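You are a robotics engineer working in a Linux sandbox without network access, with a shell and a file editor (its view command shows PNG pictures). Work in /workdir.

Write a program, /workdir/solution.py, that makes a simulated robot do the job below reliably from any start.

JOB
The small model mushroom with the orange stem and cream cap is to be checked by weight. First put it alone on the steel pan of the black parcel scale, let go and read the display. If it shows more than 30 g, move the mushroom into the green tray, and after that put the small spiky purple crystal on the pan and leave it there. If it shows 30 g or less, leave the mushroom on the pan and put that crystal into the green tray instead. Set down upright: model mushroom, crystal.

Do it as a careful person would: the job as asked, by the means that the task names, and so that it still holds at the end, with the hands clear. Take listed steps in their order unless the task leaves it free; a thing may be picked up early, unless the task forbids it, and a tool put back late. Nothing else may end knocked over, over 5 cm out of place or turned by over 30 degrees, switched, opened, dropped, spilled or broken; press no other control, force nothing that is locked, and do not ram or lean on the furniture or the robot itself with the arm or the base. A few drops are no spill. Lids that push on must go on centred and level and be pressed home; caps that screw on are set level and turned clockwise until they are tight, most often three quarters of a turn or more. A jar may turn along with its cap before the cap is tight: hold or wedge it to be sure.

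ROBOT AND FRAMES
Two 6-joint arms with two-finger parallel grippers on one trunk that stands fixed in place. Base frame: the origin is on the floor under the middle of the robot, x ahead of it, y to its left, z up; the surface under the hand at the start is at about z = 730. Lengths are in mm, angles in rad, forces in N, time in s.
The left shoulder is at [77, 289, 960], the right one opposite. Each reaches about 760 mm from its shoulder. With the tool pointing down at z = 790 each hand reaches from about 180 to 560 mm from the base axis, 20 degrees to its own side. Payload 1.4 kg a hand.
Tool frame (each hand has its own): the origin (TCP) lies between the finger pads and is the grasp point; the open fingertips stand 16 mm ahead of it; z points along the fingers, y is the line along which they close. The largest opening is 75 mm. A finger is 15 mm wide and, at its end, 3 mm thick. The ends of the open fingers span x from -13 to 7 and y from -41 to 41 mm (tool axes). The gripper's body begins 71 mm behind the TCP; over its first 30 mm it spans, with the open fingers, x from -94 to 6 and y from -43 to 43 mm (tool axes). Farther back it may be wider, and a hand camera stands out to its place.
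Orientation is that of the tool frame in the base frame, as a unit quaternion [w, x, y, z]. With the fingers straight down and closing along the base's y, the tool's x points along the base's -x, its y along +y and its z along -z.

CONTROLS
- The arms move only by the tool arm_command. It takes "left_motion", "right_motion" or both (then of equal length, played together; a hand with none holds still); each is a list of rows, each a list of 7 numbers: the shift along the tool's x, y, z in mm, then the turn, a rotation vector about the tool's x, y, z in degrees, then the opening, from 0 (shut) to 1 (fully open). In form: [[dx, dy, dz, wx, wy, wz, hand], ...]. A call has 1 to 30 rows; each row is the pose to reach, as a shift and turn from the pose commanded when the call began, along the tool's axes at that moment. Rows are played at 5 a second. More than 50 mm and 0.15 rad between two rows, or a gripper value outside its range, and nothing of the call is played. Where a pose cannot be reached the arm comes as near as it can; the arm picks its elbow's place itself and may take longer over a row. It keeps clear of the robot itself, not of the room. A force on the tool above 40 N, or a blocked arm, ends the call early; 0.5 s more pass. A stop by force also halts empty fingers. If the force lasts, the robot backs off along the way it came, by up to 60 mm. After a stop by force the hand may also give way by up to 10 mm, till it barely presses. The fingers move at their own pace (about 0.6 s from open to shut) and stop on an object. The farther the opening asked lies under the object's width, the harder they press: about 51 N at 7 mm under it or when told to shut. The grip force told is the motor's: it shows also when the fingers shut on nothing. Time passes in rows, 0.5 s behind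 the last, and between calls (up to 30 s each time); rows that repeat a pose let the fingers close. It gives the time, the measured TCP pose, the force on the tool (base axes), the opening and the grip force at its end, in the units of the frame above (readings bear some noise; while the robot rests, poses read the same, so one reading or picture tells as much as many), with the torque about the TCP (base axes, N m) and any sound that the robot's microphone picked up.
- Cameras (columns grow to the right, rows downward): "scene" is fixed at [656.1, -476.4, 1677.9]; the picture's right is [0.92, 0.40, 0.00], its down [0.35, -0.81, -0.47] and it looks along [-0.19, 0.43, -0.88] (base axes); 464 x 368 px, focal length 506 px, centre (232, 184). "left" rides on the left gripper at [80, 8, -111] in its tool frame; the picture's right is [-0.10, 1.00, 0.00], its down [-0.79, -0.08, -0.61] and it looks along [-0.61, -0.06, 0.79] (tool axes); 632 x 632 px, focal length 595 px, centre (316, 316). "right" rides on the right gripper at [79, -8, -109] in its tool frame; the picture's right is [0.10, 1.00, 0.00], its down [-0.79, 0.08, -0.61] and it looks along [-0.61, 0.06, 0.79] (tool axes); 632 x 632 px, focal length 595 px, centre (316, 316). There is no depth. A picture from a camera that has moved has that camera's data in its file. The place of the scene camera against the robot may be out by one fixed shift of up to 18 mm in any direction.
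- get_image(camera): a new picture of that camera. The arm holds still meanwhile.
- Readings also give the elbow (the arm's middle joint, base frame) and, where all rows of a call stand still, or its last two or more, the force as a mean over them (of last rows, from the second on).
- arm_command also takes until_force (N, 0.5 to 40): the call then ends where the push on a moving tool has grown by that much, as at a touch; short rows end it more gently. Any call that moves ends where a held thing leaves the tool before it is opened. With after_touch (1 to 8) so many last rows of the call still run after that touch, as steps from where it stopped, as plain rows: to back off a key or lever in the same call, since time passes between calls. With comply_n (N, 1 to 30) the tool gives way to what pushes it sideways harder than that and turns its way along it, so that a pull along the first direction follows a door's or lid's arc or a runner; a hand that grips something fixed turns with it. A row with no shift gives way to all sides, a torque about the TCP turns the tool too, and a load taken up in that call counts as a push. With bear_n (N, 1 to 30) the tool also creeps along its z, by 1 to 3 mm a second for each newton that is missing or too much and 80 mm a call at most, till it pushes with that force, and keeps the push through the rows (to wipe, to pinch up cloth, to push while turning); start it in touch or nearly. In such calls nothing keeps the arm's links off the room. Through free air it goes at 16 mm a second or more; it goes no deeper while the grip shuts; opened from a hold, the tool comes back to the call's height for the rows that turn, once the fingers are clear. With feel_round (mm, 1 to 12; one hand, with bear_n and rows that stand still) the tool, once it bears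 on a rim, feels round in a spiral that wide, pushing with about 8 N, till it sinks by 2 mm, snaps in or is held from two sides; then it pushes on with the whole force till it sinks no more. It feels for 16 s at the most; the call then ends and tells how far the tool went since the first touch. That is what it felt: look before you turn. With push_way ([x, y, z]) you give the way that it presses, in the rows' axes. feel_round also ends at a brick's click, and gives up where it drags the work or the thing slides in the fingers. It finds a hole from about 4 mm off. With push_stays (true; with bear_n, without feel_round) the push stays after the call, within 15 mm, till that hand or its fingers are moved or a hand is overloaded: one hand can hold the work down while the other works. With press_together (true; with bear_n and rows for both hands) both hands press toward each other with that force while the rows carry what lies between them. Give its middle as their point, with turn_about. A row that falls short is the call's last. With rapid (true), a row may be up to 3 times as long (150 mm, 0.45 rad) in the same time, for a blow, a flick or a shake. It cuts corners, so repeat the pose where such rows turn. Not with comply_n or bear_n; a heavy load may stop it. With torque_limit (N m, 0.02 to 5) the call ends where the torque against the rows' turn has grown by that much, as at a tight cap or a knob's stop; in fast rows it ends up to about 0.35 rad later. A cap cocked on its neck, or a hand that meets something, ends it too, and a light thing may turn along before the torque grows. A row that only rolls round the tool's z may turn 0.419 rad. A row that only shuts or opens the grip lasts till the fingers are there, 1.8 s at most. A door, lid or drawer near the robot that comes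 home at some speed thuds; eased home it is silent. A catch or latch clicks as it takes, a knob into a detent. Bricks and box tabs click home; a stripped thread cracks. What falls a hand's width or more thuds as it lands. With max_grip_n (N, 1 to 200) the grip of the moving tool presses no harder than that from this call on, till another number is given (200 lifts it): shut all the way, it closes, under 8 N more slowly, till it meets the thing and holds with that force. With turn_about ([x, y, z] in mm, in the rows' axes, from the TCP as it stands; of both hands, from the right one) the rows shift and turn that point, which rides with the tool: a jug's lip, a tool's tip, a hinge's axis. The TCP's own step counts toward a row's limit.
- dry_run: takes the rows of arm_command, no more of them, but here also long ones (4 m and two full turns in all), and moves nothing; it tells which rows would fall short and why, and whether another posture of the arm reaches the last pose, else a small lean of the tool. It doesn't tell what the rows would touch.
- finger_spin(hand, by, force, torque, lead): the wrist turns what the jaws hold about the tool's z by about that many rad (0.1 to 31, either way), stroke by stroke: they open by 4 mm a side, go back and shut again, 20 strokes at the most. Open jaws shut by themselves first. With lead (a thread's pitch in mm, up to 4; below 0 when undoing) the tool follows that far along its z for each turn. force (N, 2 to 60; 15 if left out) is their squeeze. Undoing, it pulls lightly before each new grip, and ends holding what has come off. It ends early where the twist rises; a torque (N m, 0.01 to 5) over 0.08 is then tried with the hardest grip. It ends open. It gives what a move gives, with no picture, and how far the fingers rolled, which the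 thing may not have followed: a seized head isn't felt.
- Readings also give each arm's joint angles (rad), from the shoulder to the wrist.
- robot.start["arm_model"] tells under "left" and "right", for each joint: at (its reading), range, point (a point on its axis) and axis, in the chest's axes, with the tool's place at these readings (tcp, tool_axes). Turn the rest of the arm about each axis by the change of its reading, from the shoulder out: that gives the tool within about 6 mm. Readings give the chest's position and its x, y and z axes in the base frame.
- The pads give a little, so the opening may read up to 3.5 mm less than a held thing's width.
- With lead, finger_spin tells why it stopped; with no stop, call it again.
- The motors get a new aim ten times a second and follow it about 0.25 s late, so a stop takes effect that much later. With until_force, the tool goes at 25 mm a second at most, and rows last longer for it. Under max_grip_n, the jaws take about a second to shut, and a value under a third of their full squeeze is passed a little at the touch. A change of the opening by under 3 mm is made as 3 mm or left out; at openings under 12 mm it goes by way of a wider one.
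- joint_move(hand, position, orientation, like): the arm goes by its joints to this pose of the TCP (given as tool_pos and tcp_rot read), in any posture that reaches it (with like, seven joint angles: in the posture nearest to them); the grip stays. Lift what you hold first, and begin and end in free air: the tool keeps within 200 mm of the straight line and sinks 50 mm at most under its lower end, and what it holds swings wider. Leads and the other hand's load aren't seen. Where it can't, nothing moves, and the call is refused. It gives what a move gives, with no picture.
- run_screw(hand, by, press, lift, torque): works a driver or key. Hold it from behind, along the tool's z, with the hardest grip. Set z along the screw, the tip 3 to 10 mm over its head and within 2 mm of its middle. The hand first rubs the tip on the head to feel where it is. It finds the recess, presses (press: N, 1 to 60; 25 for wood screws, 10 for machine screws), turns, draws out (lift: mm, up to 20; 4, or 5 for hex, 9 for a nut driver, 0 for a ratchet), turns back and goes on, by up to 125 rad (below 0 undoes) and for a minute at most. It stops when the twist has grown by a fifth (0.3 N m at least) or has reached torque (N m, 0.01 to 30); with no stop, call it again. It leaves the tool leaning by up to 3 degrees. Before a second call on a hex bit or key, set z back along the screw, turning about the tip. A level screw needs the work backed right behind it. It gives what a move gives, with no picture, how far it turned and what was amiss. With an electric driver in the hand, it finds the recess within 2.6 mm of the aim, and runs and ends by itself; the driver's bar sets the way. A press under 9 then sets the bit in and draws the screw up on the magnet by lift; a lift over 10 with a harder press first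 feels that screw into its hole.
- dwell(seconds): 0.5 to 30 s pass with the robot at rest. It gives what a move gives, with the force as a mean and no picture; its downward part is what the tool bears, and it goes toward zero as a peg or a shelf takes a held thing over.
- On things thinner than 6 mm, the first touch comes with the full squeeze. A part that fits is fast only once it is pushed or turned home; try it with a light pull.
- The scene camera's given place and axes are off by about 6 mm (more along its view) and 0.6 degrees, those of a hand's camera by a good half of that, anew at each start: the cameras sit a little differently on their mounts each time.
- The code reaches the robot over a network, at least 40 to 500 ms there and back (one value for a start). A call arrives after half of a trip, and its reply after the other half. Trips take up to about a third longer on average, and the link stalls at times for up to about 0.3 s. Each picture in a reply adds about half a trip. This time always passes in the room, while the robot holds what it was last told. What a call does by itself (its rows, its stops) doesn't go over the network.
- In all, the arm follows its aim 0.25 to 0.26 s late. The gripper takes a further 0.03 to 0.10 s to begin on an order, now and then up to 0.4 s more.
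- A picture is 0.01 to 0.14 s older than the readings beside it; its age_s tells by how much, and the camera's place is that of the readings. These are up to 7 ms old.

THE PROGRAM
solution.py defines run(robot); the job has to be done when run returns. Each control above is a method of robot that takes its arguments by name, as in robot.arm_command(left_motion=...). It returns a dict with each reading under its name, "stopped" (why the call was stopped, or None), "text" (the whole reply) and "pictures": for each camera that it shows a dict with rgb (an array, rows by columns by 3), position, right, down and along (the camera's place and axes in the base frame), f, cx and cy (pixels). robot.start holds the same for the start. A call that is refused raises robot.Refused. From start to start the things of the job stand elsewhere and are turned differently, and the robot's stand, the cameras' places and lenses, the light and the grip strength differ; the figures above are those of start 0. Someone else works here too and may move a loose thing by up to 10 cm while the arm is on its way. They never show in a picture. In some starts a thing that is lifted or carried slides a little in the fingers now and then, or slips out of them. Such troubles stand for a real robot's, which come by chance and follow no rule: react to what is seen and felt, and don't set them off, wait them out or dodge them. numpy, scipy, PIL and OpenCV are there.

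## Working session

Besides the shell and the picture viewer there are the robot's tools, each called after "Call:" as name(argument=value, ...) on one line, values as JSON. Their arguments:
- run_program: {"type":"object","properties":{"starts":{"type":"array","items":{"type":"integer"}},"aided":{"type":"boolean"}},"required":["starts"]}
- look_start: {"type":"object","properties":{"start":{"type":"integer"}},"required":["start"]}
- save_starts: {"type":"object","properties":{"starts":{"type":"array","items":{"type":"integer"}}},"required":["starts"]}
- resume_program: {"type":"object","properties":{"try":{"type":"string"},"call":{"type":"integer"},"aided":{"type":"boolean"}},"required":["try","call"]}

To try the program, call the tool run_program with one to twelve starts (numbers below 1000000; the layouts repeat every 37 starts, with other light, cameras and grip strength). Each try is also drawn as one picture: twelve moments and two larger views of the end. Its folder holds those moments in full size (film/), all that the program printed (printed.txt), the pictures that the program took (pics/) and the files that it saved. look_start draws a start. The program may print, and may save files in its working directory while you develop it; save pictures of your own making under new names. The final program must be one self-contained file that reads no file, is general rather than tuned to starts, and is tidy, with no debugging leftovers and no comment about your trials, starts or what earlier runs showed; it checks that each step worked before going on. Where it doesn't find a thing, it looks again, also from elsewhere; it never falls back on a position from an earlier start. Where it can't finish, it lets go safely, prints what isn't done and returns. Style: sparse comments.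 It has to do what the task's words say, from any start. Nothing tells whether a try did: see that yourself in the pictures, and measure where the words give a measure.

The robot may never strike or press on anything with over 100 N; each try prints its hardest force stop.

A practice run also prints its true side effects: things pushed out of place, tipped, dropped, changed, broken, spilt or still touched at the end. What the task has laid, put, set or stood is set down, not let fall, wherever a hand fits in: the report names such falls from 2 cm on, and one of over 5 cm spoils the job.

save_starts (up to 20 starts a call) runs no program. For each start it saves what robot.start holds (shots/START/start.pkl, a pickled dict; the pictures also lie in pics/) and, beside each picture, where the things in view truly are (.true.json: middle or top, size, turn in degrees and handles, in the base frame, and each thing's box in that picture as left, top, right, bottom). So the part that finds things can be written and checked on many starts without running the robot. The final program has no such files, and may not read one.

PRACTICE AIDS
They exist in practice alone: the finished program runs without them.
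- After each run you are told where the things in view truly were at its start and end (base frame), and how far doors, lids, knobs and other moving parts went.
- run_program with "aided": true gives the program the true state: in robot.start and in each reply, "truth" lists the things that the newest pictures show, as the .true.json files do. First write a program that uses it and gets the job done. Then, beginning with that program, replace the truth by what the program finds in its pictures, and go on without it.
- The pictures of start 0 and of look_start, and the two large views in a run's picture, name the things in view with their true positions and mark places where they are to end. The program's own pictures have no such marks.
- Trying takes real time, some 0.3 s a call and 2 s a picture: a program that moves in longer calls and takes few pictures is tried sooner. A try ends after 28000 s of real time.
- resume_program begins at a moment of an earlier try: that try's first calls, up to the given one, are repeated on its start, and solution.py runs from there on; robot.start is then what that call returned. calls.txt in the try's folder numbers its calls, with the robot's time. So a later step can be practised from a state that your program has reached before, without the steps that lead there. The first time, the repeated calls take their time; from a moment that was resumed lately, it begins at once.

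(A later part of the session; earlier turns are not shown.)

```bash
cd /workdir; mkdir -p dev view; cat > dev/summ.py <<'E'
import pickle,json,glob,numpy as np,sys
from PIL import Image, ImageDraw
ss=sorted(int(p.split('/')[1]) for p in glob.glob('shots/*'))
for s in ss:
    d=pickle.load(open(f'shots/{s}/start.pkl','rb'))
    t=json.load(open(f'shots/{s}/pics/000_scene.true.json'))['things']
    print('==',s,'L',d['left_tool_pos'],'R',d['right_tool_pos'],'cam',d['pictures']['scene']['position'],d['pictures']['scene']['f'],d['pictures']['scene']['rgb'].shape,d['pictures']['left']['f'],d['pictures']['left']['rgb'].shape, d['chest position'])
    for x in t:
        print('   ',x['name'],x.get('centre',x.get('top')),x.get('size'),x.get('yaw'),'' if 'box' in x else 'NOBOX')
E
python3 dev/summ.py | head -300; python3 -c "
import pickle
d=pickle.load(open('shots/0/start.pkl','rb'))
for k,v in d.items():
    if k!='pictures': print(k,repr(v))
print({k:v for k,v in d['pictures']['left'].items() if k!='rgb'})
"
```

```text
== 0 L [317.4, 99.2, 948.7] R [304.8, -549.1, 949.4] cam [ 656.1 -476.4 1677.9] 505.5 (368, 464, 3) 595.3 (632, 632, 3) [-0.0, 0.2, 960.1]
    model mushroom [561.0, -276.0, 761.0] [51.0, 50.0, 61.0] -101.0 
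    parcel scale pan [468.0, 40.0, 748.0] [146.0, 140.0] -90.0 NOBOX
    finished parts tray [679.0, 85.0, 740.0] [160.0, 90.0, 20.0] 4.0 
    model crystal [602.0, -152.0, 751.0] [34.0, 31.0, 42.0] 125.0 
    parcel scale tare button [364.0, -15.0, 749.0] None None 
    ring diorama [450.0, -415.0, 829.0] [190.0, 64.0, 198.0] -142.0 
    parcel scale [450.0, 40.0, 739.0] [170.0, 220.0, 18.0] -90.0 
    model cat [369.0, -318.0, 750.0] [24.0, 24.0, 40.0] -126.0 
    model penguin [385.0, -200.0, 747.0] [28.0, 25.0, 34.0] -144.0 
    model turtle [386.0, -258.0, 738.0] [37.0, 43.0, 16.0] -121.0 
    model frog [450.0, -210.0, 745.0] [43.0, 39.0, 30.0] -142.0 
== 1 L [359.4, 163.7, 948.1] R [257.9, -471.3, 1023.6] cam [ 449.   -86.4 1741.7] 377.6 (368, 464, 3) 595.3 (632, 632, 3) [-0.2, -0.0, 960.0]
    model mushroom [552.0, -199.0, 761.0] [51.0, 50.0, 61.0] 63.0 
    parcel scale pan [468.0, 90.0, 748.0] [146.0, 140.0] -90.0 NOBOX
    finished parts tray [663.0, 55.0, 740.0] [160.0, 90.0, 20.0] -13.0 
    model crystal [552.0, -130.0, 751.0] [34.0, 31.0, 42.0] 59.0 
    parcel scale tare button [364.0, 35.0, 749.0] None None 
    parcel scale [450.0, 90.0, 739.0] [170.0, 220.0, 18.0] -90.0 
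    ring diorama [450.0, -365.0, 829.0] [190.0, 64.0, 198.0] -142.0 
    model cat [369.0, -268.0, 750.0] [24.0, 24.0, 40.0] -126.0 
    model penguin [385.0, -150.0, 747.0] [28.0, 25.0, 34.0] -144.0 
    model frog [450.0, -160.0, 745.0] [43.0, 39.0, 30.0] -142.0 
    model turtle [386.0, -208.0, 738.0] [37.0, 43.0, 16.0] -121.0 
== 2 L [310.6, 118.2, 948.4] R [334.8, -511.7, 948.5] cam [ 603.9 -126.2 1755.7] 463.3 (368, 464, 3) 595.3 (632, 632, 3) [-0.1, 0.1, 960.0]
    model mushroom [527.0, -200.0, 761.0] [51.0, 50.0, 61.0] 128.0 
    parcel scale pan [468.0, 90.0, 748.0] [146.0, 140.0] -90.0 NOBOX
    finished parts tray [666.0, 160.0, 740.0] [160.0, 90.0, 20.0] 46.0 
    model crystal [501.0, -38.0, 751.0] [34.0, 31.0, 42.0] -23.0 
    parcel scale tare button [364.0, 35.0, 749.0] None None 
    ring diorama [450.0, -365.0, 829.0] [190.0, 64.0, 198.0] -142.0 
    parcel scale [450.0, 90.0, 739.0] [170.0, 220.0, 18.0] -90.0 
    model cat [370.0, -268.0, 750.0] [24.0, 24.0, 40.0] -126.0 
    model penguin [385.0, -150.0, 747.0] [28.0, 25.0, 34.0] -144.0 
    model turtle [386.0, -208.0, 738.0] [37.0, 43.0, 16.0] -121.0 
    model frog [450.0, -160.0, 745.0] [43.0, 39.0, 30.0] -142.0 
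    first jointed lizard sixth link [610.0, -248.0, 735.0] None None 
    second jointed lizard sixth link [645.0, -280.0, 735.0] None None 
== 3 L [361.0, 161.0, 948.6] R [267.6, -460.8, 984.7] cam [ 156.1 -267.7 1683.1] 454.0 (368, 464, 3) 595.3 (632, 632, 3) [-0.0, -0.2, 960.3]
    model mushroom [532.0, -228.0, 761.0] [51.0, 50.0, 61.0] -139.0 
    parcel scale pan [468.0, 90.0, 748.0] [146.0, 140.0] -90.0 NOBOX
    finished parts tray [664.0, 168.0, 740.0] [160.0, 90.0, 20.0] -151.0 
    model crystal [374.0, -64.0, 751.0] [34.0, 31.0, 42.0] -20.0 
    parcel scale tare button [364.0, 35.0, 749.0] None None 
    parcel scale [450.0, 90.0, 739.0] [170.0, 220.0, 18.0] -90.0 
    ring diorama [450.0, -365.0, 829.0] [190.0, 64.0, 198.0] -142.0 
    model cat [369.0, -268.0, 750.0] [24.0, 24.0, 40.0] -126.0 
    model turtle [386.0, -208.0, 738.0] [37.0, 43.0, 16.0] -121.0 
    model penguin [385.0, -150.0, 747.0] [28.0, 25.0, 34.0] -144.0 
    model frog [450.0, -160.0, 745.0] [43.0, 39.0, 30.0] -142.0 
== 4 L [319.4, 102.3, 947.8] R [363.7, -153.3, 948.1] cam [ 517.8  172.7 1625.9] 492.5 (368, 464, 3) 595.3 (632, 632, 3) [-0.1, 0.0, 959.9]
    model mushroom [505.0, -232.0, 761.0] [51.0, 50.0, 61.0] -160.0 
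    parcel scale pan [418.0, 90.0, 748.0] [146.0, 140.0] -90.0 NOBOX
    finished parts tray [621.0, 33.0, 740.0] [160.0, 90.0, 20.0] 134.0 
    model crystal [470.0, -121.0, 751.0] [34.0, 31.0, 42.0] -19.0 
    model penguin [335.0, -150.0, 747.0] [28.0, 25.0, 34.0] -144.0 
    parcel scale tare button [314.0, 35.0, 749.0] None None NOBOX
    model frog [400.0, -160.0, 745.0] [43.0, 39.0, 30.0] -142.0 
    model turtle [336.0, -208.0, 738.0] [37.0, 43.0, 16.0] -121.0 
    parcel scale [400.0, 90.0, 739.0] [170.0, 220.0, 18.0] -90.0 
    ring diorama [400.0, -365.0, 829.0] [190.0, 64.0, 198.0] -142.0 
    first jointed lizard sixth link [560.0, -248.0, 735.0] None None 
    first jointed lizard fifth link [587.0, -236.0, 736.0] None None 
    first jointed lizard fourth link [610.0, -217.0, 736.0] None None 
    first jointed lizard third link [624.0, -192.0, 737.0] None None 
    second jointed lizard sixth link [595.0, -280.0, 735.0] None None 
    first jointed lizard second link [637.0, -165.0, 738.0] None None 
== 5 L [363.9, 151.2, 948.4] R [328.4, -520.5, 947.3] cam [ 191.5 -188.4 1721.5] 436.9 (368, 464, 3) 595.3 (632, 632, 3) [-0.0, 0.2, 960.0]
    model mushroom [563.0, -235.0, 761.0] [51.0, 50.0, 61.0] -171.0 
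    parcel scale pan [468.0, 90.0, 748.0] [146.0, 140.0] -90.0 NOBOX
    finished parts tray [655.0, 105.0, 740.0] [160.0, 90.0, 20.0] 112.0 
    model crystal [416.0, -32.0, 751.0] [34.0, 31.0, 42.0] 120.0 
    parcel scale tare button [364.0, 35.0, 749.0] None None 
    parcel scale [450.0, 90.0, 739.0] [170.0, 220.0, 18.0] -90.0 
    ring diorama [450.0, -365.0, 829.0] [190.0, 64.0, 198.0] -142.0 
    model cat [370.0, -268.0, 750.0] [24.0, 24.0, 40.0] -126.0 
    model penguin [385.0, -150.0, 747.0] [28.0, 25.0, 34.0] -144.0 
    model frog [450.0, -160.0, 745.0] [43.0, 39.0, 30.0] -142.0 
    model turtle [386.0, -208.0, 738.0] [37.0, 43.0, 16.0] -121.0 
== 6 L [299.4, 145.7, 988.8] R [345.9, -499.8, 949.2] cam [ 633.  -135.7 1758.5] 505.5 (368, 464, 3) 595.3 (632, 632, 3) [0.1, 0.0, 960.1]
    model mushroom [566.0, -159.0, 761.0] [51.0, 50.0, 61.0] 62.0 
    parcel scale pan [468.0, 140.0, 748.0] [146.0, 140.0] -90.0 NOBOX
    finished parts tray [702.0, 152.0, 740.0] [160.0, 90.0, 20.0] 68.0 
    model crystal [446.0, -36.0, 751.0] [34.0, 31.0, 42.0] -18.0 
    ring diorama [450.0, -315.0, 829.0] [190.0, 64.0, 198.0] -142.0 
    parcel scale tare button [364.0, 85.0, 749.0] None None 
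    parcel scale [450.0, 140.0, 739.0] [170.0, 220.0, 18.0] -90.0 
    model cat [370.0, -218.0, 750.0] [24.0, 24.0, 40.0] -126.0 
    model penguin [385.0, -100.0, 747.0] [28.0, 25.0, 34.0] -144.0 
    model frog [450.0, -110.0, 745.0] [43.0, 39.0, 30.0] -142.0 
    model turtle [386.0, -158.0, 738.0] [37.0, 43.0, 16.0] -121.0 
== 7 L [311.1, 120.0, 1004.0] R [268.0, -459.0, 1002.8] cam [ 339.2 -243.9 1746. ] 505.5 (368, 464, 3) 595.3 (632, 632, 3) [-0.1, 0.0, 960.0]
    model mushroom [513.0, -217.0, 761.0] [51.0, 50.0, 61.0] -165.0 
    parcel scale pan [418.0, 90.0, 748.0] [146.0, 140.0] -90.0 NOBOX
    finished parts tray [651.0, 166.0, 740.0] [160.0, 90.0, 20.0] -61.0 
    model crystal [361.0, -68.0, 751.0] [34.0, 31.0, 42.0] 142.0 
    ring diorama [400.0, -365.0, 829.0] [190.0, 64.0, 198.0] -142.0 
    parcel scale tare button [314.0, 35.0, 749.0] None None 
    parcel scale [400.0, 90.0, 739.0] [170.0, 220.0, 18.0] -90.0 
    model cat [319.0, -268.0, 750.0] [24.0, 24.0, 40.0] -126.0 
    model turtle [336.0, -208.0, 738.0] [37.0, 43.0, 16.0] -121.0 
    model penguin [335.0, -150.0, 747.0] [28.0, 25.0, 34.0] -144.0 
    model frog [400.0, -160.0, 745.0] [43.0, 39.0, 30.0] -142.0 
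    first jointed lizard sixth link [560.0, -248.0, 735.0] None None 
== 8 L [309.3, 115.1, 946.4] R [339.2, -201.1, 946.8] cam [ 577.4  120.9 1974.2] 505.5 (368, 464, 3) 595.3 (632, 632, 3) [-0.1, 0.1, 960.0]
    model mushroom [414.0, -227.0, 761.0] [51.0, 50.0, 61.0] -105.0 
    parcel scale pan [418.0, 90.0, 748.0] [146.0, 140.0] -90.0 NOBOX
    finished parts tray [583.0, -5.0, 740.0] [160.0, 90.0, 20.0] 90.0 
    model crystal [329.0, -82.0, 751.0] [34.0, 31.0, 42.0] 135.0 
    parcel scale tare button [314.0, 35.0, 749.0] None None NOBOX
    model penguin [335.0, -150.0, 747.0] [28.0, 25.0, 34.0] -144.0 
    model turtle [336.0, -208.0, 738.0] [37.0, 43.0, 16.0] -121.0 
    model cat [319.0, -268.0, 750.0] [24.0, 24.0, 40.0] -126.0 NOBOX
    model frog [400.0, -160.0, 745.0] [43.0, 39.0, 30.0] -142.0 
    ring diorama [400.0, -365.0, 829.0] [190.0, 64.0, 198.0] -142.0 
    parcel scale [400.0, 90.0, 739.0] [170.0, 220.0, 18.0] -90.0 
    first jointed lizard sixth link [560.0, -248.0, 735.0] None None 
    first jointed lizard fifth link [587.0, -236.0, 736.0] None None 
    second jointed lizard sixth link [595.0, -280.0, 735.0] None None 
    first jointed lizard fourth link [610.0, -217.0, 736.0] None None 
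    first jointed lizard third link [624.0, -192.0, 737.0] None None 
== 9 L [310.0, 126.5, 948.2] R [321.6, -534.4, 951.6] cam [ 396.8 -400.7 1710.5] 505.5 (368, 464, 3) 595.3 (632, 632, 3) [-0.0, 0.1, 959.9]
    model mushroom [590.0, -227.0, 761.0] [51.0, 50.0, 61.0] -32.0 
    parcel scale pan [518.0, 90.0, 748.0] [146.0, 140.0] -90.0 NOBOX
    finished parts tray [716.0, 47.0, 740.0] [160.0, 90.0, 20.0] -14.0 
    model crystal [452.0, -79.0, 751.0] [34.0, 31.0, 42.0] 13.0 
    parcel scale tare button [414.0, 35.0, 749.0] None None 
    parcel scale [500.0, 90.0, 739.0] [170.0, 220.0, 18.0] -90.0 
    ring diorama [500.0, -365.0, 829.0] [190.0, 64.0, 198.0] -142.0 
    model cat [419.0, -268.0, 750.0] [24.0, 24.0, 40.0] -126.0 
    model penguin [435.0, -150.0, 747.0] [28.0, 25.0, 34.0] -144.0 
    model frog [500.0, -160.0, 745.0] [43.0, 39.0, 30.0] -142.0 
    model turtle [436.0, -208.0, 738.0] [37.0, 43.0, 16.0] -121.0 
== 10 L [260.3, 75.5, 974.6] R [313.3, -540.1, 949.1] cam [ 483.4 -506.8 1698.1] 505.5 (368, 464, 3) 595.3 (632, 632, 3) [-0.0, 0.1, 959.8]
    model mushroom [542.0, -294.0, 761.0] [51.0, 50.0, 61.0] -83.0 
    parcel scale pan [418.0, 90.0, 748.0] [146.0, 140.0] -90.0 NOBOX
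    finished parts tray [636.0, 25.0, 740.0] [160.0, 90.0, 20.0] 3.0 
    model crystal [450.0, -71.0, 751.0] [34.0, 31.0, 42.0] 130.0 
    parcel scale tare button [314.0, 35.0, 749.0] None None 
    ring diorama [400.0, -365.0, 829.0] [190.0, 64.0, 198.0] -142.0 
    parcel scale [400.0, 90.0, 739.0] [170.0, 220.0, 18.0] -90.0 
    model penguin [335.0, -150.0, 747.0] [28.0, 25.0, 34.0] -144.0 
    model cat [319.0, -268.0, 750.0] [24.0, 24.0, 40.0] -126.0 
    model frog [400.0, -160.0, 745.0] [43.0, 39.0, 30.0] -142.0 
    model turtle [336.0, -208.0, 738.0] [37.0, 43.0, 16.0] -121.0 
    second jointed lizard sixth link [595.0, -280.0, 735.0] None None 
    first jointed lizard sixth link [560.0, -248.0, 735.0] None None 
== 11 L [341.1, 253.3, 1018.2] R [359.6, -481.4, 948.3] cam [ 184.5 -184.7 1737.8] 426.8 (368, 464, 3) 595.3 (632, 632, 3) [-0.1, -0.1, 960.0]
    model mushroom [521.0, -163.0, 761.0] [51.0, 50.0, 61.0] -121.0 
    parcel scale pan [418.0, 140.0, 748.0] [146.0, 140.0] -90.0 NOBOX
    finished parts tray [624.0, 225.0, 740.0] [160.0, 90.0, 20.0] 158.0 
    model crystal [376.0, 14.0, 751.0] [34.0, 31.0, 42.0] 130.0 
    ring diorama [400.0, -315.0, 829.0] [190.0, 64.0, 198.0] -142.0 
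    parcel scale [400.0, 140.0, 739.0] [170.0, 220.0, 18.0] -90.0 
    parcel scale tare button [314.0, 85.0, 749.0] None None 
    model cat [319.0, -218.0, 750.0] [24.0, 24.0, 40.0] -126.0 
    model turtle [336.0, -158.0, 738.0] [37.0, 43.0, 16.0] -121.0 
    second jointed lizard sixth link [595.0, -230.0, 735.0] None None 
    first jointed lizard sixth link [560.0, -198.0, 735.0] None None 
    ring diorama [720.0, -330.0, 829.0] [190.0, 64.0, 198.0] -145.0 
    second jointed lizard fifth link [622.0, -229.0, 735.0] None None 
    model frog [400.0, -110.0, 745.0] [43.0, 39.0, 30.0] -142.0 
    first jointed lizard fifth link [588.0, -186.0, 736.0] None None 
    model penguin [335.0, -100.0, 747.0] [28.0, 25.0, 34.0] -144.0 
== 12 L [379.6, 182.8, 948.1] R [325.1, -519.1, 947.9] cam [ 247.7 -370.1 1692.2] 505.5 (368, 464, 3) 595.3 (632, 632, 3) [0.0, -0.1, 960.0]
    model mushroom [453.0, -237.0, 761.0] [51.0, 50.0, 61.0] -15.0 
    parcel scale pan [418.0, 90.0, 748.0] [146.0, 140.0] -90.0 NOBOX
    finished parts tray [647.0, 122.0, 740.0] [160.0, 90.0, 20.0] -166.0 
    model crystal [428.0, -61.0, 751.0] [34.0, 31.0, 42.0] -142.0 
    ring diorama [400.0, -365.0, 829.0] [190.0, 64.0, 198.0] -142.0 
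    parcel scale [400.0, 90.0, 739.0] [170.0, 220.0, 18.0] -90.0 
    parcel scale tare button [314.0, 35.0, 749.0] None None 
    model cat [320.0, -268.0, 750.0] [24.0, 24.0, 40.0] -126.0 
    model turtle [336.0, -208.0, 738.0] [37.0, 43.0, 16.0] -121.0 
    model penguin [335.0, -150.0, 747.0] [28.0, 25.0, 34.0] -144.0 
    model frog [400.0, -160.0, 745.0] [43.0, 39.0, 30.0] -142.0 
    first jointed lizard sixth link [560.0, -248.0, 735.0] None None 
    second jointed lizard sixth link [595.0, -280.0, 735.0] None None 
    second jointed lizard fifth link [622.0, -279.0, 735.0] None None 
    first jointed lizard fifth link [588.0, -236.0, 736.0] None None 
    ring diorama [720.0, -380.0, 829.0] [190.0, 64.0, 198.0] -145.0 
== 13 L [361.8, 160.3, 948.2] R [267.5, -460.8, 1004.7] cam [ 470.3 -226.6 1713.2] 505.5 (368, 464, 3) 595.3 (632, 632, 3) [0.2, -0.4, 959.9]
    model mushroom [528.0, -161.0, 761.0] [51.0, 50.0, 61.0] -50.0 
    parcel scale pan [418.0, 90.0, 748.0] [146.0, 140.0] -90.0 NOBOX
    finished parts tray [577.0, 82.0, 740.0] [160.0, 90.0, 20.0] -92.0 
    model crystal [418.0, -46.0, 751.0] [34.0, 31.0, 42.0] -49.0 
    parcel scale [400.0, 90.0, 739.0] [170.0, 220.0, 18.0] -90.0 
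    parcel scale tare button [314.0, 35.0, 749.0] None None 
    ring diorama [400.0, -365.0, 829.0] [190.0, 64.0, 198.0] -142.0 
    model cat [319.0, -268.0, 750.0] [24.0, 24.0, 40.0] -126.0 
    model penguin [335.0, -150.0, 747.0] [28.0, 25.0, 34.0] -144.0 
    model turtle [336.0, -208.0, 738.0] [37.0, 43.0, 16.0] -121.0 
    model frog [400.0, -160.0, 745.0] [43.0, 39.0, 30.0] -142.0 
== 14 L [312.3, 118.5, 948.8] R [269.4, -455.6, 968.1] cam [ 507.8 -357.5 1725.2] 505.5 (368, 464, 3) 595.3 (632, 632, 3) [0.0, -0.1, 959.9]
    model mushroom [522.0, -160.0, 761.0] [51.0, 50.0, 61.0] -107.0 
    parcel scale pan [468.0, 90.0, 748.0] [146.0, 140.0] -90.0 NOBOX
    finished parts tray [695.0, 152.0, 740.0] [160.0, 90.0, 20.0] 90.0 
    model crystal [510.0, -67.0, 751.0] [34.0, 31.0, 42.0] -166.0 
    parcel scale tare button [364.0, 35.0, 749.0] None None 
    parcel scale [450.0, 90.0, 739.0] [170.0, 220.0, 18.0] -90.0 
    ring diorama [450.0, -365.0, 829.0] [190.0, 64.0, 198.0] -142.0 
    model cat [369.0, -268.0, 750.0] [24.0, 24.0, 40.0] -126.0 
    model penguin [385.0, -150.0, 747.0] [28.0, 25.0, 34.0] -144.0 
    model turtle [386.0, -208.0, 738.0] [37.0, 43.0, 16.0] -121.0 
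    model frog [450.0, -160.0, 745.0] [43.0, 39.0, 30.0] -142.0 
== 15 L [267.4, 59.2, 1006.2] R [243.9, -484.0, 979.5] cam [ 404.  -457.8 1680.1] 505.5 (368, 464, 3) 595.3 (632, 632, 3) [0.0, 0.1, 959.9]
    model mushroom [464.0, -277.0, 761.0] [51.0, 50.0, 61.0] -105.0 
    parcel scale pan [468.0, 40.0, 748.0] [146.0, 140.0] -90.0 NOBOX
    finished parts tray [666.0, -1.0, 740.0] [160.0, 90.0, 20.0] 158.0 
    model crystal [505.0, -84.0, 751.0] [34.0, 31.0, 42.0] -159.0 
    ring diorama [450.0, -415.0, 829.0] [190.0, 64.0, 198.0] -142.0 
    parcel scale tare button [364.0, -15.0, 749.0] None None 
    model cat [369.0, -318.0, 750.0] [24.0, 24.0, 40.0] -126.0 
    parcel scale [450.0, 40.0, 739.0] [170.0, 220.0, 18.0] -90.0 
    model turtle [386.0, -258.0, 738.0] [37.0, 43.0, 16.0] -121.0 
    model penguin [385.0, -200.0, 747.0] [28.0, 25.0, 34.0] -144.0 
    model frog [450.0, -210.0, 745.0] [43.0, 39.0, 30.0] -142.0 
== 16 L [361.5, 162.7, 947.9] R [262.6, -462.0, 974.4] cam [ 162.1 -125.6 1683.6] 443.8 (368, 464, 3) 595.3 (632, 632, 3) [-0.0, -0.1, 960.1]
    model mushroom [478.0, -169.0, 761.0] [51.0, 50.0, 61.0] 2.0 
    parcel scale pan [418.0, 90.0, 748.0] [146.0, 140.0] -90.0 NOBOX
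    finished parts tray [654.0, 87.0, 740.0] [160.0, 90.0, 20.0] -72.0 
    model crystal [392.0, -87.0, 751.0] [34.0, 31.0, 42.0] 39.0 
    parcel scale [400.0, 90.0, 739.0] [170.0, 220.0, 18.0] -90.0 
    ring diorama [400.0, -365.0, 829.0] [190.0, 64.0, 198.0] -142.0 
    parcel scale tare button [314.0, 35.0, 749.0] None None 
    model cat [319.0, -268.0, 750.0] [24.0, 24.0, 40.0] -126.0 
    model turtle [336.0, -208.0, 738.0] [37.0, 43.0, 16.0] -121.0 
    model penguin [335.0, -150.0, 747.0] [28.0, 25.0, 34.0] -144.0 
    model frog [400.0, -160.0, 745.0] [43.0, 39.0, 30.0] -142.0 
    first jointed lizard sixth link [560.0, -248.0, 735.0] None None 
    second jointed lizard sixth link [595.0, -280.0, 735.0] None None 
== 17 L [261.7, 80.8, 1014.5] R [246.6, -485.1, 975.6] cam [ 304.2 -396.4 1676. ] 505.5 (368, 464, 3) 595.3 (632, 632, 3) [0.0, 0.1, 959.8]
    model mushroom [560.0, -248.0, 761.0] [51.0, 50.0, 61.0] -65.0 
    parcel scale pan [468.0, 40.0, 748.0] [146.0, 140.0] -90.0 NOBOX
    finished parts tray [690.0, 26.0, 740.0] [160.0, 90.0, 20.0] -73.0 
    model crystal [538.0, -127.0, 751.0] [34.0, 31.0, 42.0] 9.0 
    ring diorama [450.0, -415.0, 829.0] [190.0, 64.0, 198.0] -142.0 
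    parcel scale tare button [364.0, -15.0, 749.0] None None 
    model cat [369.0, -318.0, 750.0] [24.0, 24.0, 40.0] -126.0 
    parcel scale [450.0, 40.0, 739.0] [170.0, 220.0, 18.0] -90.0 
    model turtle [386.0, -258.0, 738.0] [37.0, 43.0, 16.0] -121.0 
    model penguin [385.0, -200.0, 747.0] [28.0, 25.0, 34.0] -144.0 
    model frog [450.0, -210.0, 745.0] [43.0, 39.0, 30.0] -142.0 
== 18 L [264.5, 70.7, 1002.0] R [240.5, -487.9, 976.3] cam [ 361.9  -82.7 1717.6] 343.5 (368, 464, 3) 595.3 (632, 632, 3) [-0.1, -0.1, 960.1]
    model mushroom [532.0, -269.0, 761.0] [51.0, 50.0, 61.0] -105.0 
    parcel scale pan [468.0, 40.0, 748.0] [146.0, 140.0] -90.0 NOBOX
    finished parts tray [681.0, -18.0, 740.0] [160.0, 90.0, 20.0] -14.0 
    model crystal [489.0, -135.0, 751.0] [34.0, 31.0, 42.0] -45.0 
    ring diorama [450.0, -415.0, 829.0] [190.0, 64.0, 198.0] -142.0 
    parcel scale tare button [364.0, -15.0, 749.0] None None 
    model cat [369.0, -318.0, 750.0] [24.0, 24.0, 40.0] -126.0 
    parcel scale [450.0, 40.0, 739.0] [170.0, 220.0, 18.0] -90.0 
    model turtle [386.0, -258.0, 738.0] [37.0, 43.0, 16.0] -121.0 
    model penguin [385.0, -200.0, 747.0] [28.0, 25.0, 34.0] -144.0 
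    model frog [450.0, -210.0, 745.0] [43.0, 39.0, 30.0] -142.0 
== 19 L [264.2, 73.7, 991.5] R [241.6, -492.1, 999.3] cam [ 388.7 -262.2 1715.6] 505.5 (368, 464, 3) 595.3 (632, 632, 3) [0.0, 0.1, 960.0]
    model mushroom [499.0, -280.0, 761.0] [51.0, 50.0, 61.0] 88.0 
    parcel scale pan [468.0, 40.0, 748.0] [146.0, 140.0] -90.0 NOBOX
    finished parts tray [660.0, -22.0, 740.0] [160.0, 90.0, 20.0] 109.0 
    model crystal [405.0, -106.0, 751.0] [34.0, 31.0, 42.0] 123.0 
    parcel scale tare button [364.0, -15.0, 749.0] None None 
    ring diorama [450.0, -415.0, 829.0] [190.0, 64.0, 198.0] -142.0 
    parcel scale [450.0, 40.0, 739.0] [170.0, 220.0, 18.0] -90.0 
    model cat [369.0, -318.0, 750.0] [24.0, 24.0, 40.0] -126.0 
    model turtle [386.0, -258.0, 738.0] [37.0, 43.0, 16.0] -121.0 
    model penguin [385.0, -200.0, 747.0] [28.0, 25.0, 34.0] -144.0 
    model frog [450.0, -210.0, 745.0] [43.0, 39.0, 30.0] -142.0 
== 20 L [349.9, 182.5, 947.6] R [314.9, -111.8, 948.0] cam [ 279.5 -131.1 1628.4] 505.5 (368, 464, 3) 595.3 (632, 632, 3) [0.0, 0.1, 960.1]
    model mushroom [607.0, -135.0, 761.0] [51.0, 50.0, 61.0] 14.0 
    parcel scale pan [468.0, 140.0, 748.0] [146.0, 140.0] -90.0 NOBOX
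    finished parts tray [702.0, 200.0, 740.0] [160.0, 90.0, 20.0] -7.0 
    model crystal [589.0, -28.0, 751.0] [34.0, 31.0, 42.0] 104.0 
    model penguin [385.0, -100.0, 747.0] [28.0, 25.0, 34.0] -144.0 NOBOX
    parcel scale tare button [364.0, 85.0, 749.0] None None 
    model turtle [386.0, -158.0, 738.0] [37.0, 43.0, 16.0] -121.0 NOBOX
    parcel scale [450.0, 140.0, 739.0] [170.0, 220.0, 18.0] -90.0 
    model cat [369.0, -218.0, 750.0] [24.0, 24.0, 40.0] -126.0 NOBOX
    model frog [450.0, -110.0, 745.0] [43.0, 39.0, 30.0] -142.0 NOBOX
    ring diorama [450.0, -315.0, 829.0] [190.0, 64.0, 198.0] -142.0 
    first jointed lizard sixth link [610.0, -198.0, 735.0] None None 
    first jointed lizard fifth link [638.0, -186.0, 736.0] None None 
    first jointed lizard fourth link [660.0, -167.0, 736.0] None None 
    second jointed lizard sixth link [645.0, -230.0, 735.0] None None 
    first jointed lizard third link [674.0, -142.0, 737.0] None None 
== 21 L [319.4, 229.8, 990.5] R [284.4, -429.5, 973.4] cam [ 502.4   30.8 1754.2] 300.4 (368, 464, 3) 595.3 (632, 632, 3) [-0.0, 0.1, 960.2]
    model mushroom [539.0, -78.0, 761.0] [51.0, 50.0, 61.0] -154.0 
    parcel scale pan [468.0, 140.0, 748.0] [146.0, 140.0] -90.0 NOBOX
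    finished parts tray [653.0, 210.0, 740.0] [160.0, 90.0, 20.0] 96.0 
    model crystal [464.0, -12.0, 751.0] [34.0, 31.0, 42.0] 12.0 
    ring diorama [450.0, -315.0, 829.0] [190.0, 64.0, 198.0] -142.0 
    parcel scale tare button [364.0, 85.0, 749.0] None None NOBOX
    parcel scale [450.0, 140.0, 739.0] [170.0, 220.0, 18.0] -90.0 
    model cat [369.0, -218.0, 750.0] [24.0, 24.0, 40.0] -126.0 
    model turtle [386.0, -158.0, 738.0] [37.0, 43.0, 16.0] -121.0 
    model penguin [385.0, -100.0, 747.0] [28.0, 25.0, 34.0] -144.0 
    model frog [450.0, -110.0, 745.0] [43.0, 39.0, 30.0] -142.0 
== 22 L [358.2, 163.2, 947.9] R [276.2, -442.4, 995.9] cam [ 576.  -260.6 1726.4] 505.5 (368, 464, 3) 595.3 (632, 632, 3) [-0.0, 0.0, 960.1]
    model mushroom [546.0, -184.0, 761.0] [51.0, 50.0, 61.0] 178.0 
    parcel scale pan [468.0, 140.0, 748.0] [146.0, 140.0] -90.0 NOBOX
    finished parts tray [675.0, 158.0, 740.0] [160.0, 90.0, 20.0] -15.0 
stopped None
text 'time_s: 0.0\nleft_tool_pos: [317.4, 99.2, 948.7]\nleft_tcp_rot: [0.0, 0.002, 1.0, -0.004]\nleft_wrist_force: [-0.7, 0.3, 0.1]\nleft_ft_torque: [0.01, 0.02, -0.02]\nleft_grip_width: 75.0\nleft_grasp_force: 0.1\nleft_joint angles: [0.585, 0.346, 0.0, 1.543, 1.25, 1.564, 0.581]\nleft_elbow: [150.8, 239.2, 1208.0]\nright_tool_pos: [304.8, -549.1, 949.4]\nright_tcp_rot: [0.001, 0.002, 1.0, -0.006]\nright_wrist_force: [-0.1, 0.1, 0.1]\nright_ft_torque: [0.03, 0.02, -0.02]\nright_grip_width: 75.0\nright_grasp_force: 0.1\nright_joint angles: [-0.709, 0.419, 0.0, 1.438, 1.276, 1.58, -0.705]\nright_elbow: [156.9, -382.9, 1201.0]\nchest position: [-0.0, 0.2, 960.1]\nchest axes: [[1.0, -0.0002, 0.0], [0.0002, 1.0, 0.0], [0.0, 0.0, 1.0]]'
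time_s 0.0
left_tool_pos [317.4, 99.2, 948.7]
left_tcp_rot [0.0, 0.002, 1.0, -0.004]
left_wrist_force [-0.7, 0.3, 0.1]
left_ft_torque [0.01, 0.02, -0.02]
left_grip_width 75.0
left_grasp_force 0.1
left_joint angles [0.585, 0.346, 0.0, 1.543, 1.25, 1.564, 0.581]
left_elbow [150.8, 239.2, 1208.0]
right_tool_pos [304.8, -549.1, 949.4]
right_tcp_rot [0.001, 0.002, 1.0, -0.006]
right_wrist_force [-0.1, 0.1, 0.1]
right_ft_torque [0.03, 0.02, -0.02]
right_grip_width 75.0
right_grasp_force 0.1
right_joint angles [-0.709, 0.419, 0.0, 1.438, 1.276, 1.58, -0.705]
right_elbow [156.9, -382.9, 1201.0]
chest position [-0.0, 0.2, 960.1]
chest axes [[1.0, -0.0002, 0.0], [0.0002, 1.0, 0.0], [0.0, 0.0, 1.0]]
arm_model {'left': {'at': [0.58434, 0.3461, 0.0, 1.542, 1.24913, 1.56312, 0.5805], 'range': [[-2.58309, 3.01942], [-1.53589, 2.05949], [0.0, 0.0], [0.03491, 3.05433], [-1.53589, 1.53589], [0.03491, 3.10669], [-2.05949, 2.05949]], 'point': [[60.0, 300.0, -40.9], [76.7, 288.9, 0.0], [76.7, 288.9, 0.0], [151.4, 239.5, 248.3], [361.1, 100.8, 228.9], [394.3, 78.8, 155.0], [361.4, 100.3, 119.6]], 'axis': [[0.0, 0.0, -1.0], [0.5517, 0.834, 0.0], [0.0, 0.0, 0.0], [0.5517, 0.834, 0.0], [0.5517, 0.834, 0.0], [0.834, -0.5517, 0.0042], [0.0007, 0.0087, 1.0]], 'slides': [False, False, False, False, False, False, False], 'tcp': [317.3, 99.4, -11.4], 'tool_axes': [[-1.0, 0.004, 0.0007], [0.004, 1.0, -0.0087], [-0.0007, -0.0087, -1.0]]}, 'right': {'at': [-0.70825, 0.41888, 0.0, 1.43745, 1.27584, 1.57917, -0.70511], 'range': [[-2.58309, 3.01942], [-1.53589, 2.05949], [0.0, 0.0], [0.03491, 3.05433], [-1.53589, 1.53589], [0.03491, 3.10669], [-2.05949, 2.05949]], 'point': [[60.0, -300.0, -40.9], [75.2, -313.0, 0.0], [75.2, -313.0, 0.0], [156.8, -382.8, 241.2], [348.1, -546.8, 229.7], [378.6, -572.9, 156.1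], [348.7, -547.7, 120.4]], 'axis': [[0.0, 0.0, 1.0], [0.6505, 0.7595, 0.0], [0.0, 0.0, 0.0], [0.6505, 0.7595, 0.0], [0.6505, 0.7595, 0.0], [-0.7594, 0.6505, -0.0093], [0.0016, -0.0124, -0.9999]], 'slides': [False, False, False, False, False, False, False], 'tcp': [304.9, -549.2, -10.6], 'tool_axes': [[-1.0, 0.0032, -0.0017], [0.0032, 0.9999, -0.0124], [0.0016, -0.0124, -0.9999]]}}
{'position': array([ 237. ,  107.9, 1060.5]), 'right': array([ 0.1024,  0.9947, -0.0075]), 'down': array([ 0.7867, -0.0763,  0.6125]), 'along': array([ 0.6088, -0.0686, -0.7904]), 'f': 595.3, 'cx': 316.0, 'cy': 316.0, 'age_s': 0.047}Traceback (most recent call last):
  File "/workdir/dev/summ.py", line 9, in <module>
    print('   ',x['name'],x.get('centre',x.get('top')),x.get('size'),x.get('yaw'),'' if 'box' in x else 'NOBOX')
    ~~~~~^^^^^^^^^^^^^^^^^^^^^^^^^^^^^^^^^^^^^^^^^^^^^^^^^^^^^^^^^^^^^^^^^^^^^^^^^^^^^^^^^^^^^^^^^^^^^^^^^^^^^^^
BrokenPipeError: [Errno 32] Broken pipe
```

```bash
cd /workdir; cat > dev/mont.py <<'E'
import pickle,sys,numpy as np,cv2
cam=sys.argv[1]; out=sys.argv[2]; cols=int(sys.argv[3]); sc=float(sys.argv[4]); ss=[int(a) for a in sys.argv[5:]]
ims=[]
for s in ss:
    im=pickle.load(open(f'shots/{s}/start.pkl','rb'))['pictures'][cam]['rgb'][:,:,::-1].copy()
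    im=cv2.resize(im,None,fx=sc,fy=sc,interpolation=cv2.INTER_AREA if sc<1 else cv2.INTER_CUBIC)
    cv2.putText(im,str(s),(5,20),0,0.7,(0,0,255),2); ims.append(im)
while len(ims)%cols: ims.append(ims[0]*0)
cv2.imwrite(out,np.vstack([np.hstack(ims[i:i+cols]) for i in range(0,len(ims),cols)]))
E
python3 dev/mont.py scene view/a.png 4 1 0 1 2 3 4 5 6 7 8 9 10 11;python3 dev/mont.py scene view/b.png 4 1 12 13 14 15 16 17 18 19 20 21 22 23; python3 dev/mont.py left view/c.png 5 0.6 0 1 2 3 4 5 6 7 8 9 10 11 37 38 39
python3 dev/summ.py | egrep "==|mushroom|crystal|tray|scale \[" | sed -n '111,200p' | cut -c1-110 | awk '{printf "%s", $0; if (NR%5==0) print ""}' | sed 's/\[[0-9]*.0, [0-9]*.0, [0-9][0-9].0\]//g; s/\.0//g; s/  */ /g'
```

```text
== 22 L [358.2, 163.2, 947.9] R [276.2, -442.4, 995.9] cam [ 576. -260.6 1726.4] 505.5 (368, 464, 3) 595.3 (6 model mushroom [546, -184, 761] 178 finished parts tray [675, 158, 740] -15 model crystal [548, 8, 751] 91 parcel scale [450, 140, 739] -90 
== 23 L [279.9, 181.4, 1022.5] R [350.4, -490, 948.7] cam [ 454.3 -270.2 1742.5] 505.5 (368, 464, 3) 595.3 ( model mushroom [535, -159, 761] -151 finished parts tray [591, 142, 740] -95 model crystal [437, 15, 751] 161 parcel scale [400, 140, 739] -90 
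== 24 L [298.2, 147.2, 1005] R [265.2, -457.2, 1007.6] cam [ 438.8 -203.7 1727. ] 505.5 (368, 464, 3) 595.3 model mushroom [524, -195, 761] 145 finished parts tray [629, 124, 740] 131 model crystal [419, -52, 751] -38 parcel scale [400, 90, 739] -90 
== 25 L [294.2, 159.3, 996.9] R [264.2, -464.9, 1008.2] cam [ 157.8 -148.4 1716.2] 436.4 (368, 464, 3) 595.3 ( model mushroom [464, -227, 761] -105 finished parts tray [680, 134, 740] -93 model crystal [402, -83, 751] -42 parcel scale [450, 90, 739] -90 
== 26 L [363.5, 153, 947.8] R [276, -449.3, 1004.9] cam [ 688.5 -289.6 1721.5] 459.4 (368, 464, 3) 595.3 ( model mushroom [653, -229, 761] -95 finished parts tray [681, 166, 740] 88 model crystal [530, 10, 751] 107 parcel scale [500, 140, 739] -90 
== 37 L [254.9, 94, 1003.5] R [304.6, -549, 949.5] cam [ 343.8 -55.8 1712. ] 321.5 (368, 464, 3) 595.3 (6 model mushroom [561, -276, 761] -101 finished parts tray [679, 85, 740] 4 model crystal [602, -152, 751] 125 parcel scale [450, 40, 739] -90 
== 38 L [313.5, 110.1, 993.4] R [256.5, -469.9, 970.3] cam [ 428.7 -343.1 1709.8] 505.5 (368, 464, 3) 595.3 (6 model mushroom [552, -199, 761] 63 finished parts tray [663, 55, 740] -13 model crystal [552, -130, 751] 59 parcel scale [450, 90, 739] -90 
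== 39 L [351.6, 177, 948.3] R [335, -511.7, 948.9] cam [ 291.8 -345.4 1713.7] 505.5 (368, 464, 3) 595.3 (6 model mushroom [527, -200, 761] 128 finished parts tray [666, 160, 740] 46 model crystal [501, -38, 751] -23 parcel scale [450, 90, 739] -90 
== 40 L [293.6, 160, 1000.6] R [265.7, -457.4, 1016.8] cam [ 429.3 -209.9 1741.4] 488.4 (368, 464, 3) 595.3 model mushroom [532, -228, 761] -139 finished parts tray [664, 168, 740] -151 model crystal [374, -64, 751] -20 parcel scale [450, 90, 739] -90 
== 41 L [308.8, 122.8, 996.8] R [315.9, -538.9, 949.2] cam [ 498.8 -135.6 1743.9] 352.2 (368, 464, 3) 595.3 (6 model mushroom [505, -232, 761] -160 finished parts tray [621, 33, 740] 134 model crystal [470, -121, 751] -19 parcel scale [400, 90, 739] -90 
== 42 L [311.6, 116.2, 948.4] R [263.5, -458.9, 1009.5] cam [ 349.5 -268.8 1718.1] 505.5 (368, 464, 3) 595.3 ( model mushroom [563, -235, 761] -171 finished parts tray [655, 105, 740] 112 model crystal [416, -32, 751] 120 parcel scale [450, 90, 739] -90 
== 43 L [305, 135.8, 992.7] R [347.3, -503.5, 949.3] cam [ 232.2 -221.6 1729.6] 394.5 (368, 464, 3) 595.3 (6 model mushroom [566, -160, 761] 62 finished parts tray [702, 152, 740] 68 model crystal [446, -36, 751] -18 parcel scale [450, 140, 739] -90 
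== 44 L [255.7, 98.3, 1018.4] R [268.8, -459.6, 996.8] cam [ 615.9 -16.2 1735.1] 379.9 (368, 464, 3) 595.3 (6 model mushroom [513, -217, 761] -165 finished parts tray [651, 166, 740] -61 model crystal [361, -68, 751] 142 parcel scale [400, 90, 739] -90 
== 45 L [309, 118.2, 984.8] R [367.3, -218, 946.6] cam [ 273.5 -124.6 1652. ] 486.7 (368, 464, 3) 595.3 (6 model mushroom [414, -227, 761] -105 finished parts tray [583, -5, 740] 90 model crystal [329, -82, 751] 135 parcel scale [400, 90, 739] -90 
== 46 L [258.7, 83.9, 1015.9] R [258.3, -468.8, 982.9] cam [ 651.8 -323.8 1724.2] 496.6 (368, 464, 3) 595.3 (6 model mushroom [590, -227, 761] -32 finished parts tray [716, 47, 740] -14 model crystal [452, -79, 751] 13 parcel scale [500, 90, 739] -90 
== 47 L [319.1, 87.5, 947.9] R [312.9, -540.1, 949.1] cam [ 625.4 -59. 1728.2] 416.1 (368, 464, 3) 595.3 (63 model mushroom [542, -294, 761] -83 finished parts tray [636, 25, 740] 3 model crystal [450, -71, 751] 130 parcel scale [400, 90, 739] -90 
== 48 L [331.3, 215.2, 985.3] R [356.9, -481.5, 941.3] cam [ 358.9 -44.4 1772.6] 378.9 (368, 464, 3) 595.3 (6 model mushroom [521, -163, 761] -121 finished parts tray [624, 225, 740] 158 model crystal [376, 14, 751] 130 parcel scale [400, 140, 739] -90 
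== 49 L [253.8, 96.7, 1006] R [346.1, -189.8, 947.5] cam [ 527.7 240.4 1624.9] 392.5 (368, 464, 3) 595.3 (6 model mushroom [453, -238, 761] -15 finished parts tray [647, 122, 740] -166 model crystal [428, -61, 751] -142 parcel scale [400, 90, 739] -90 
```

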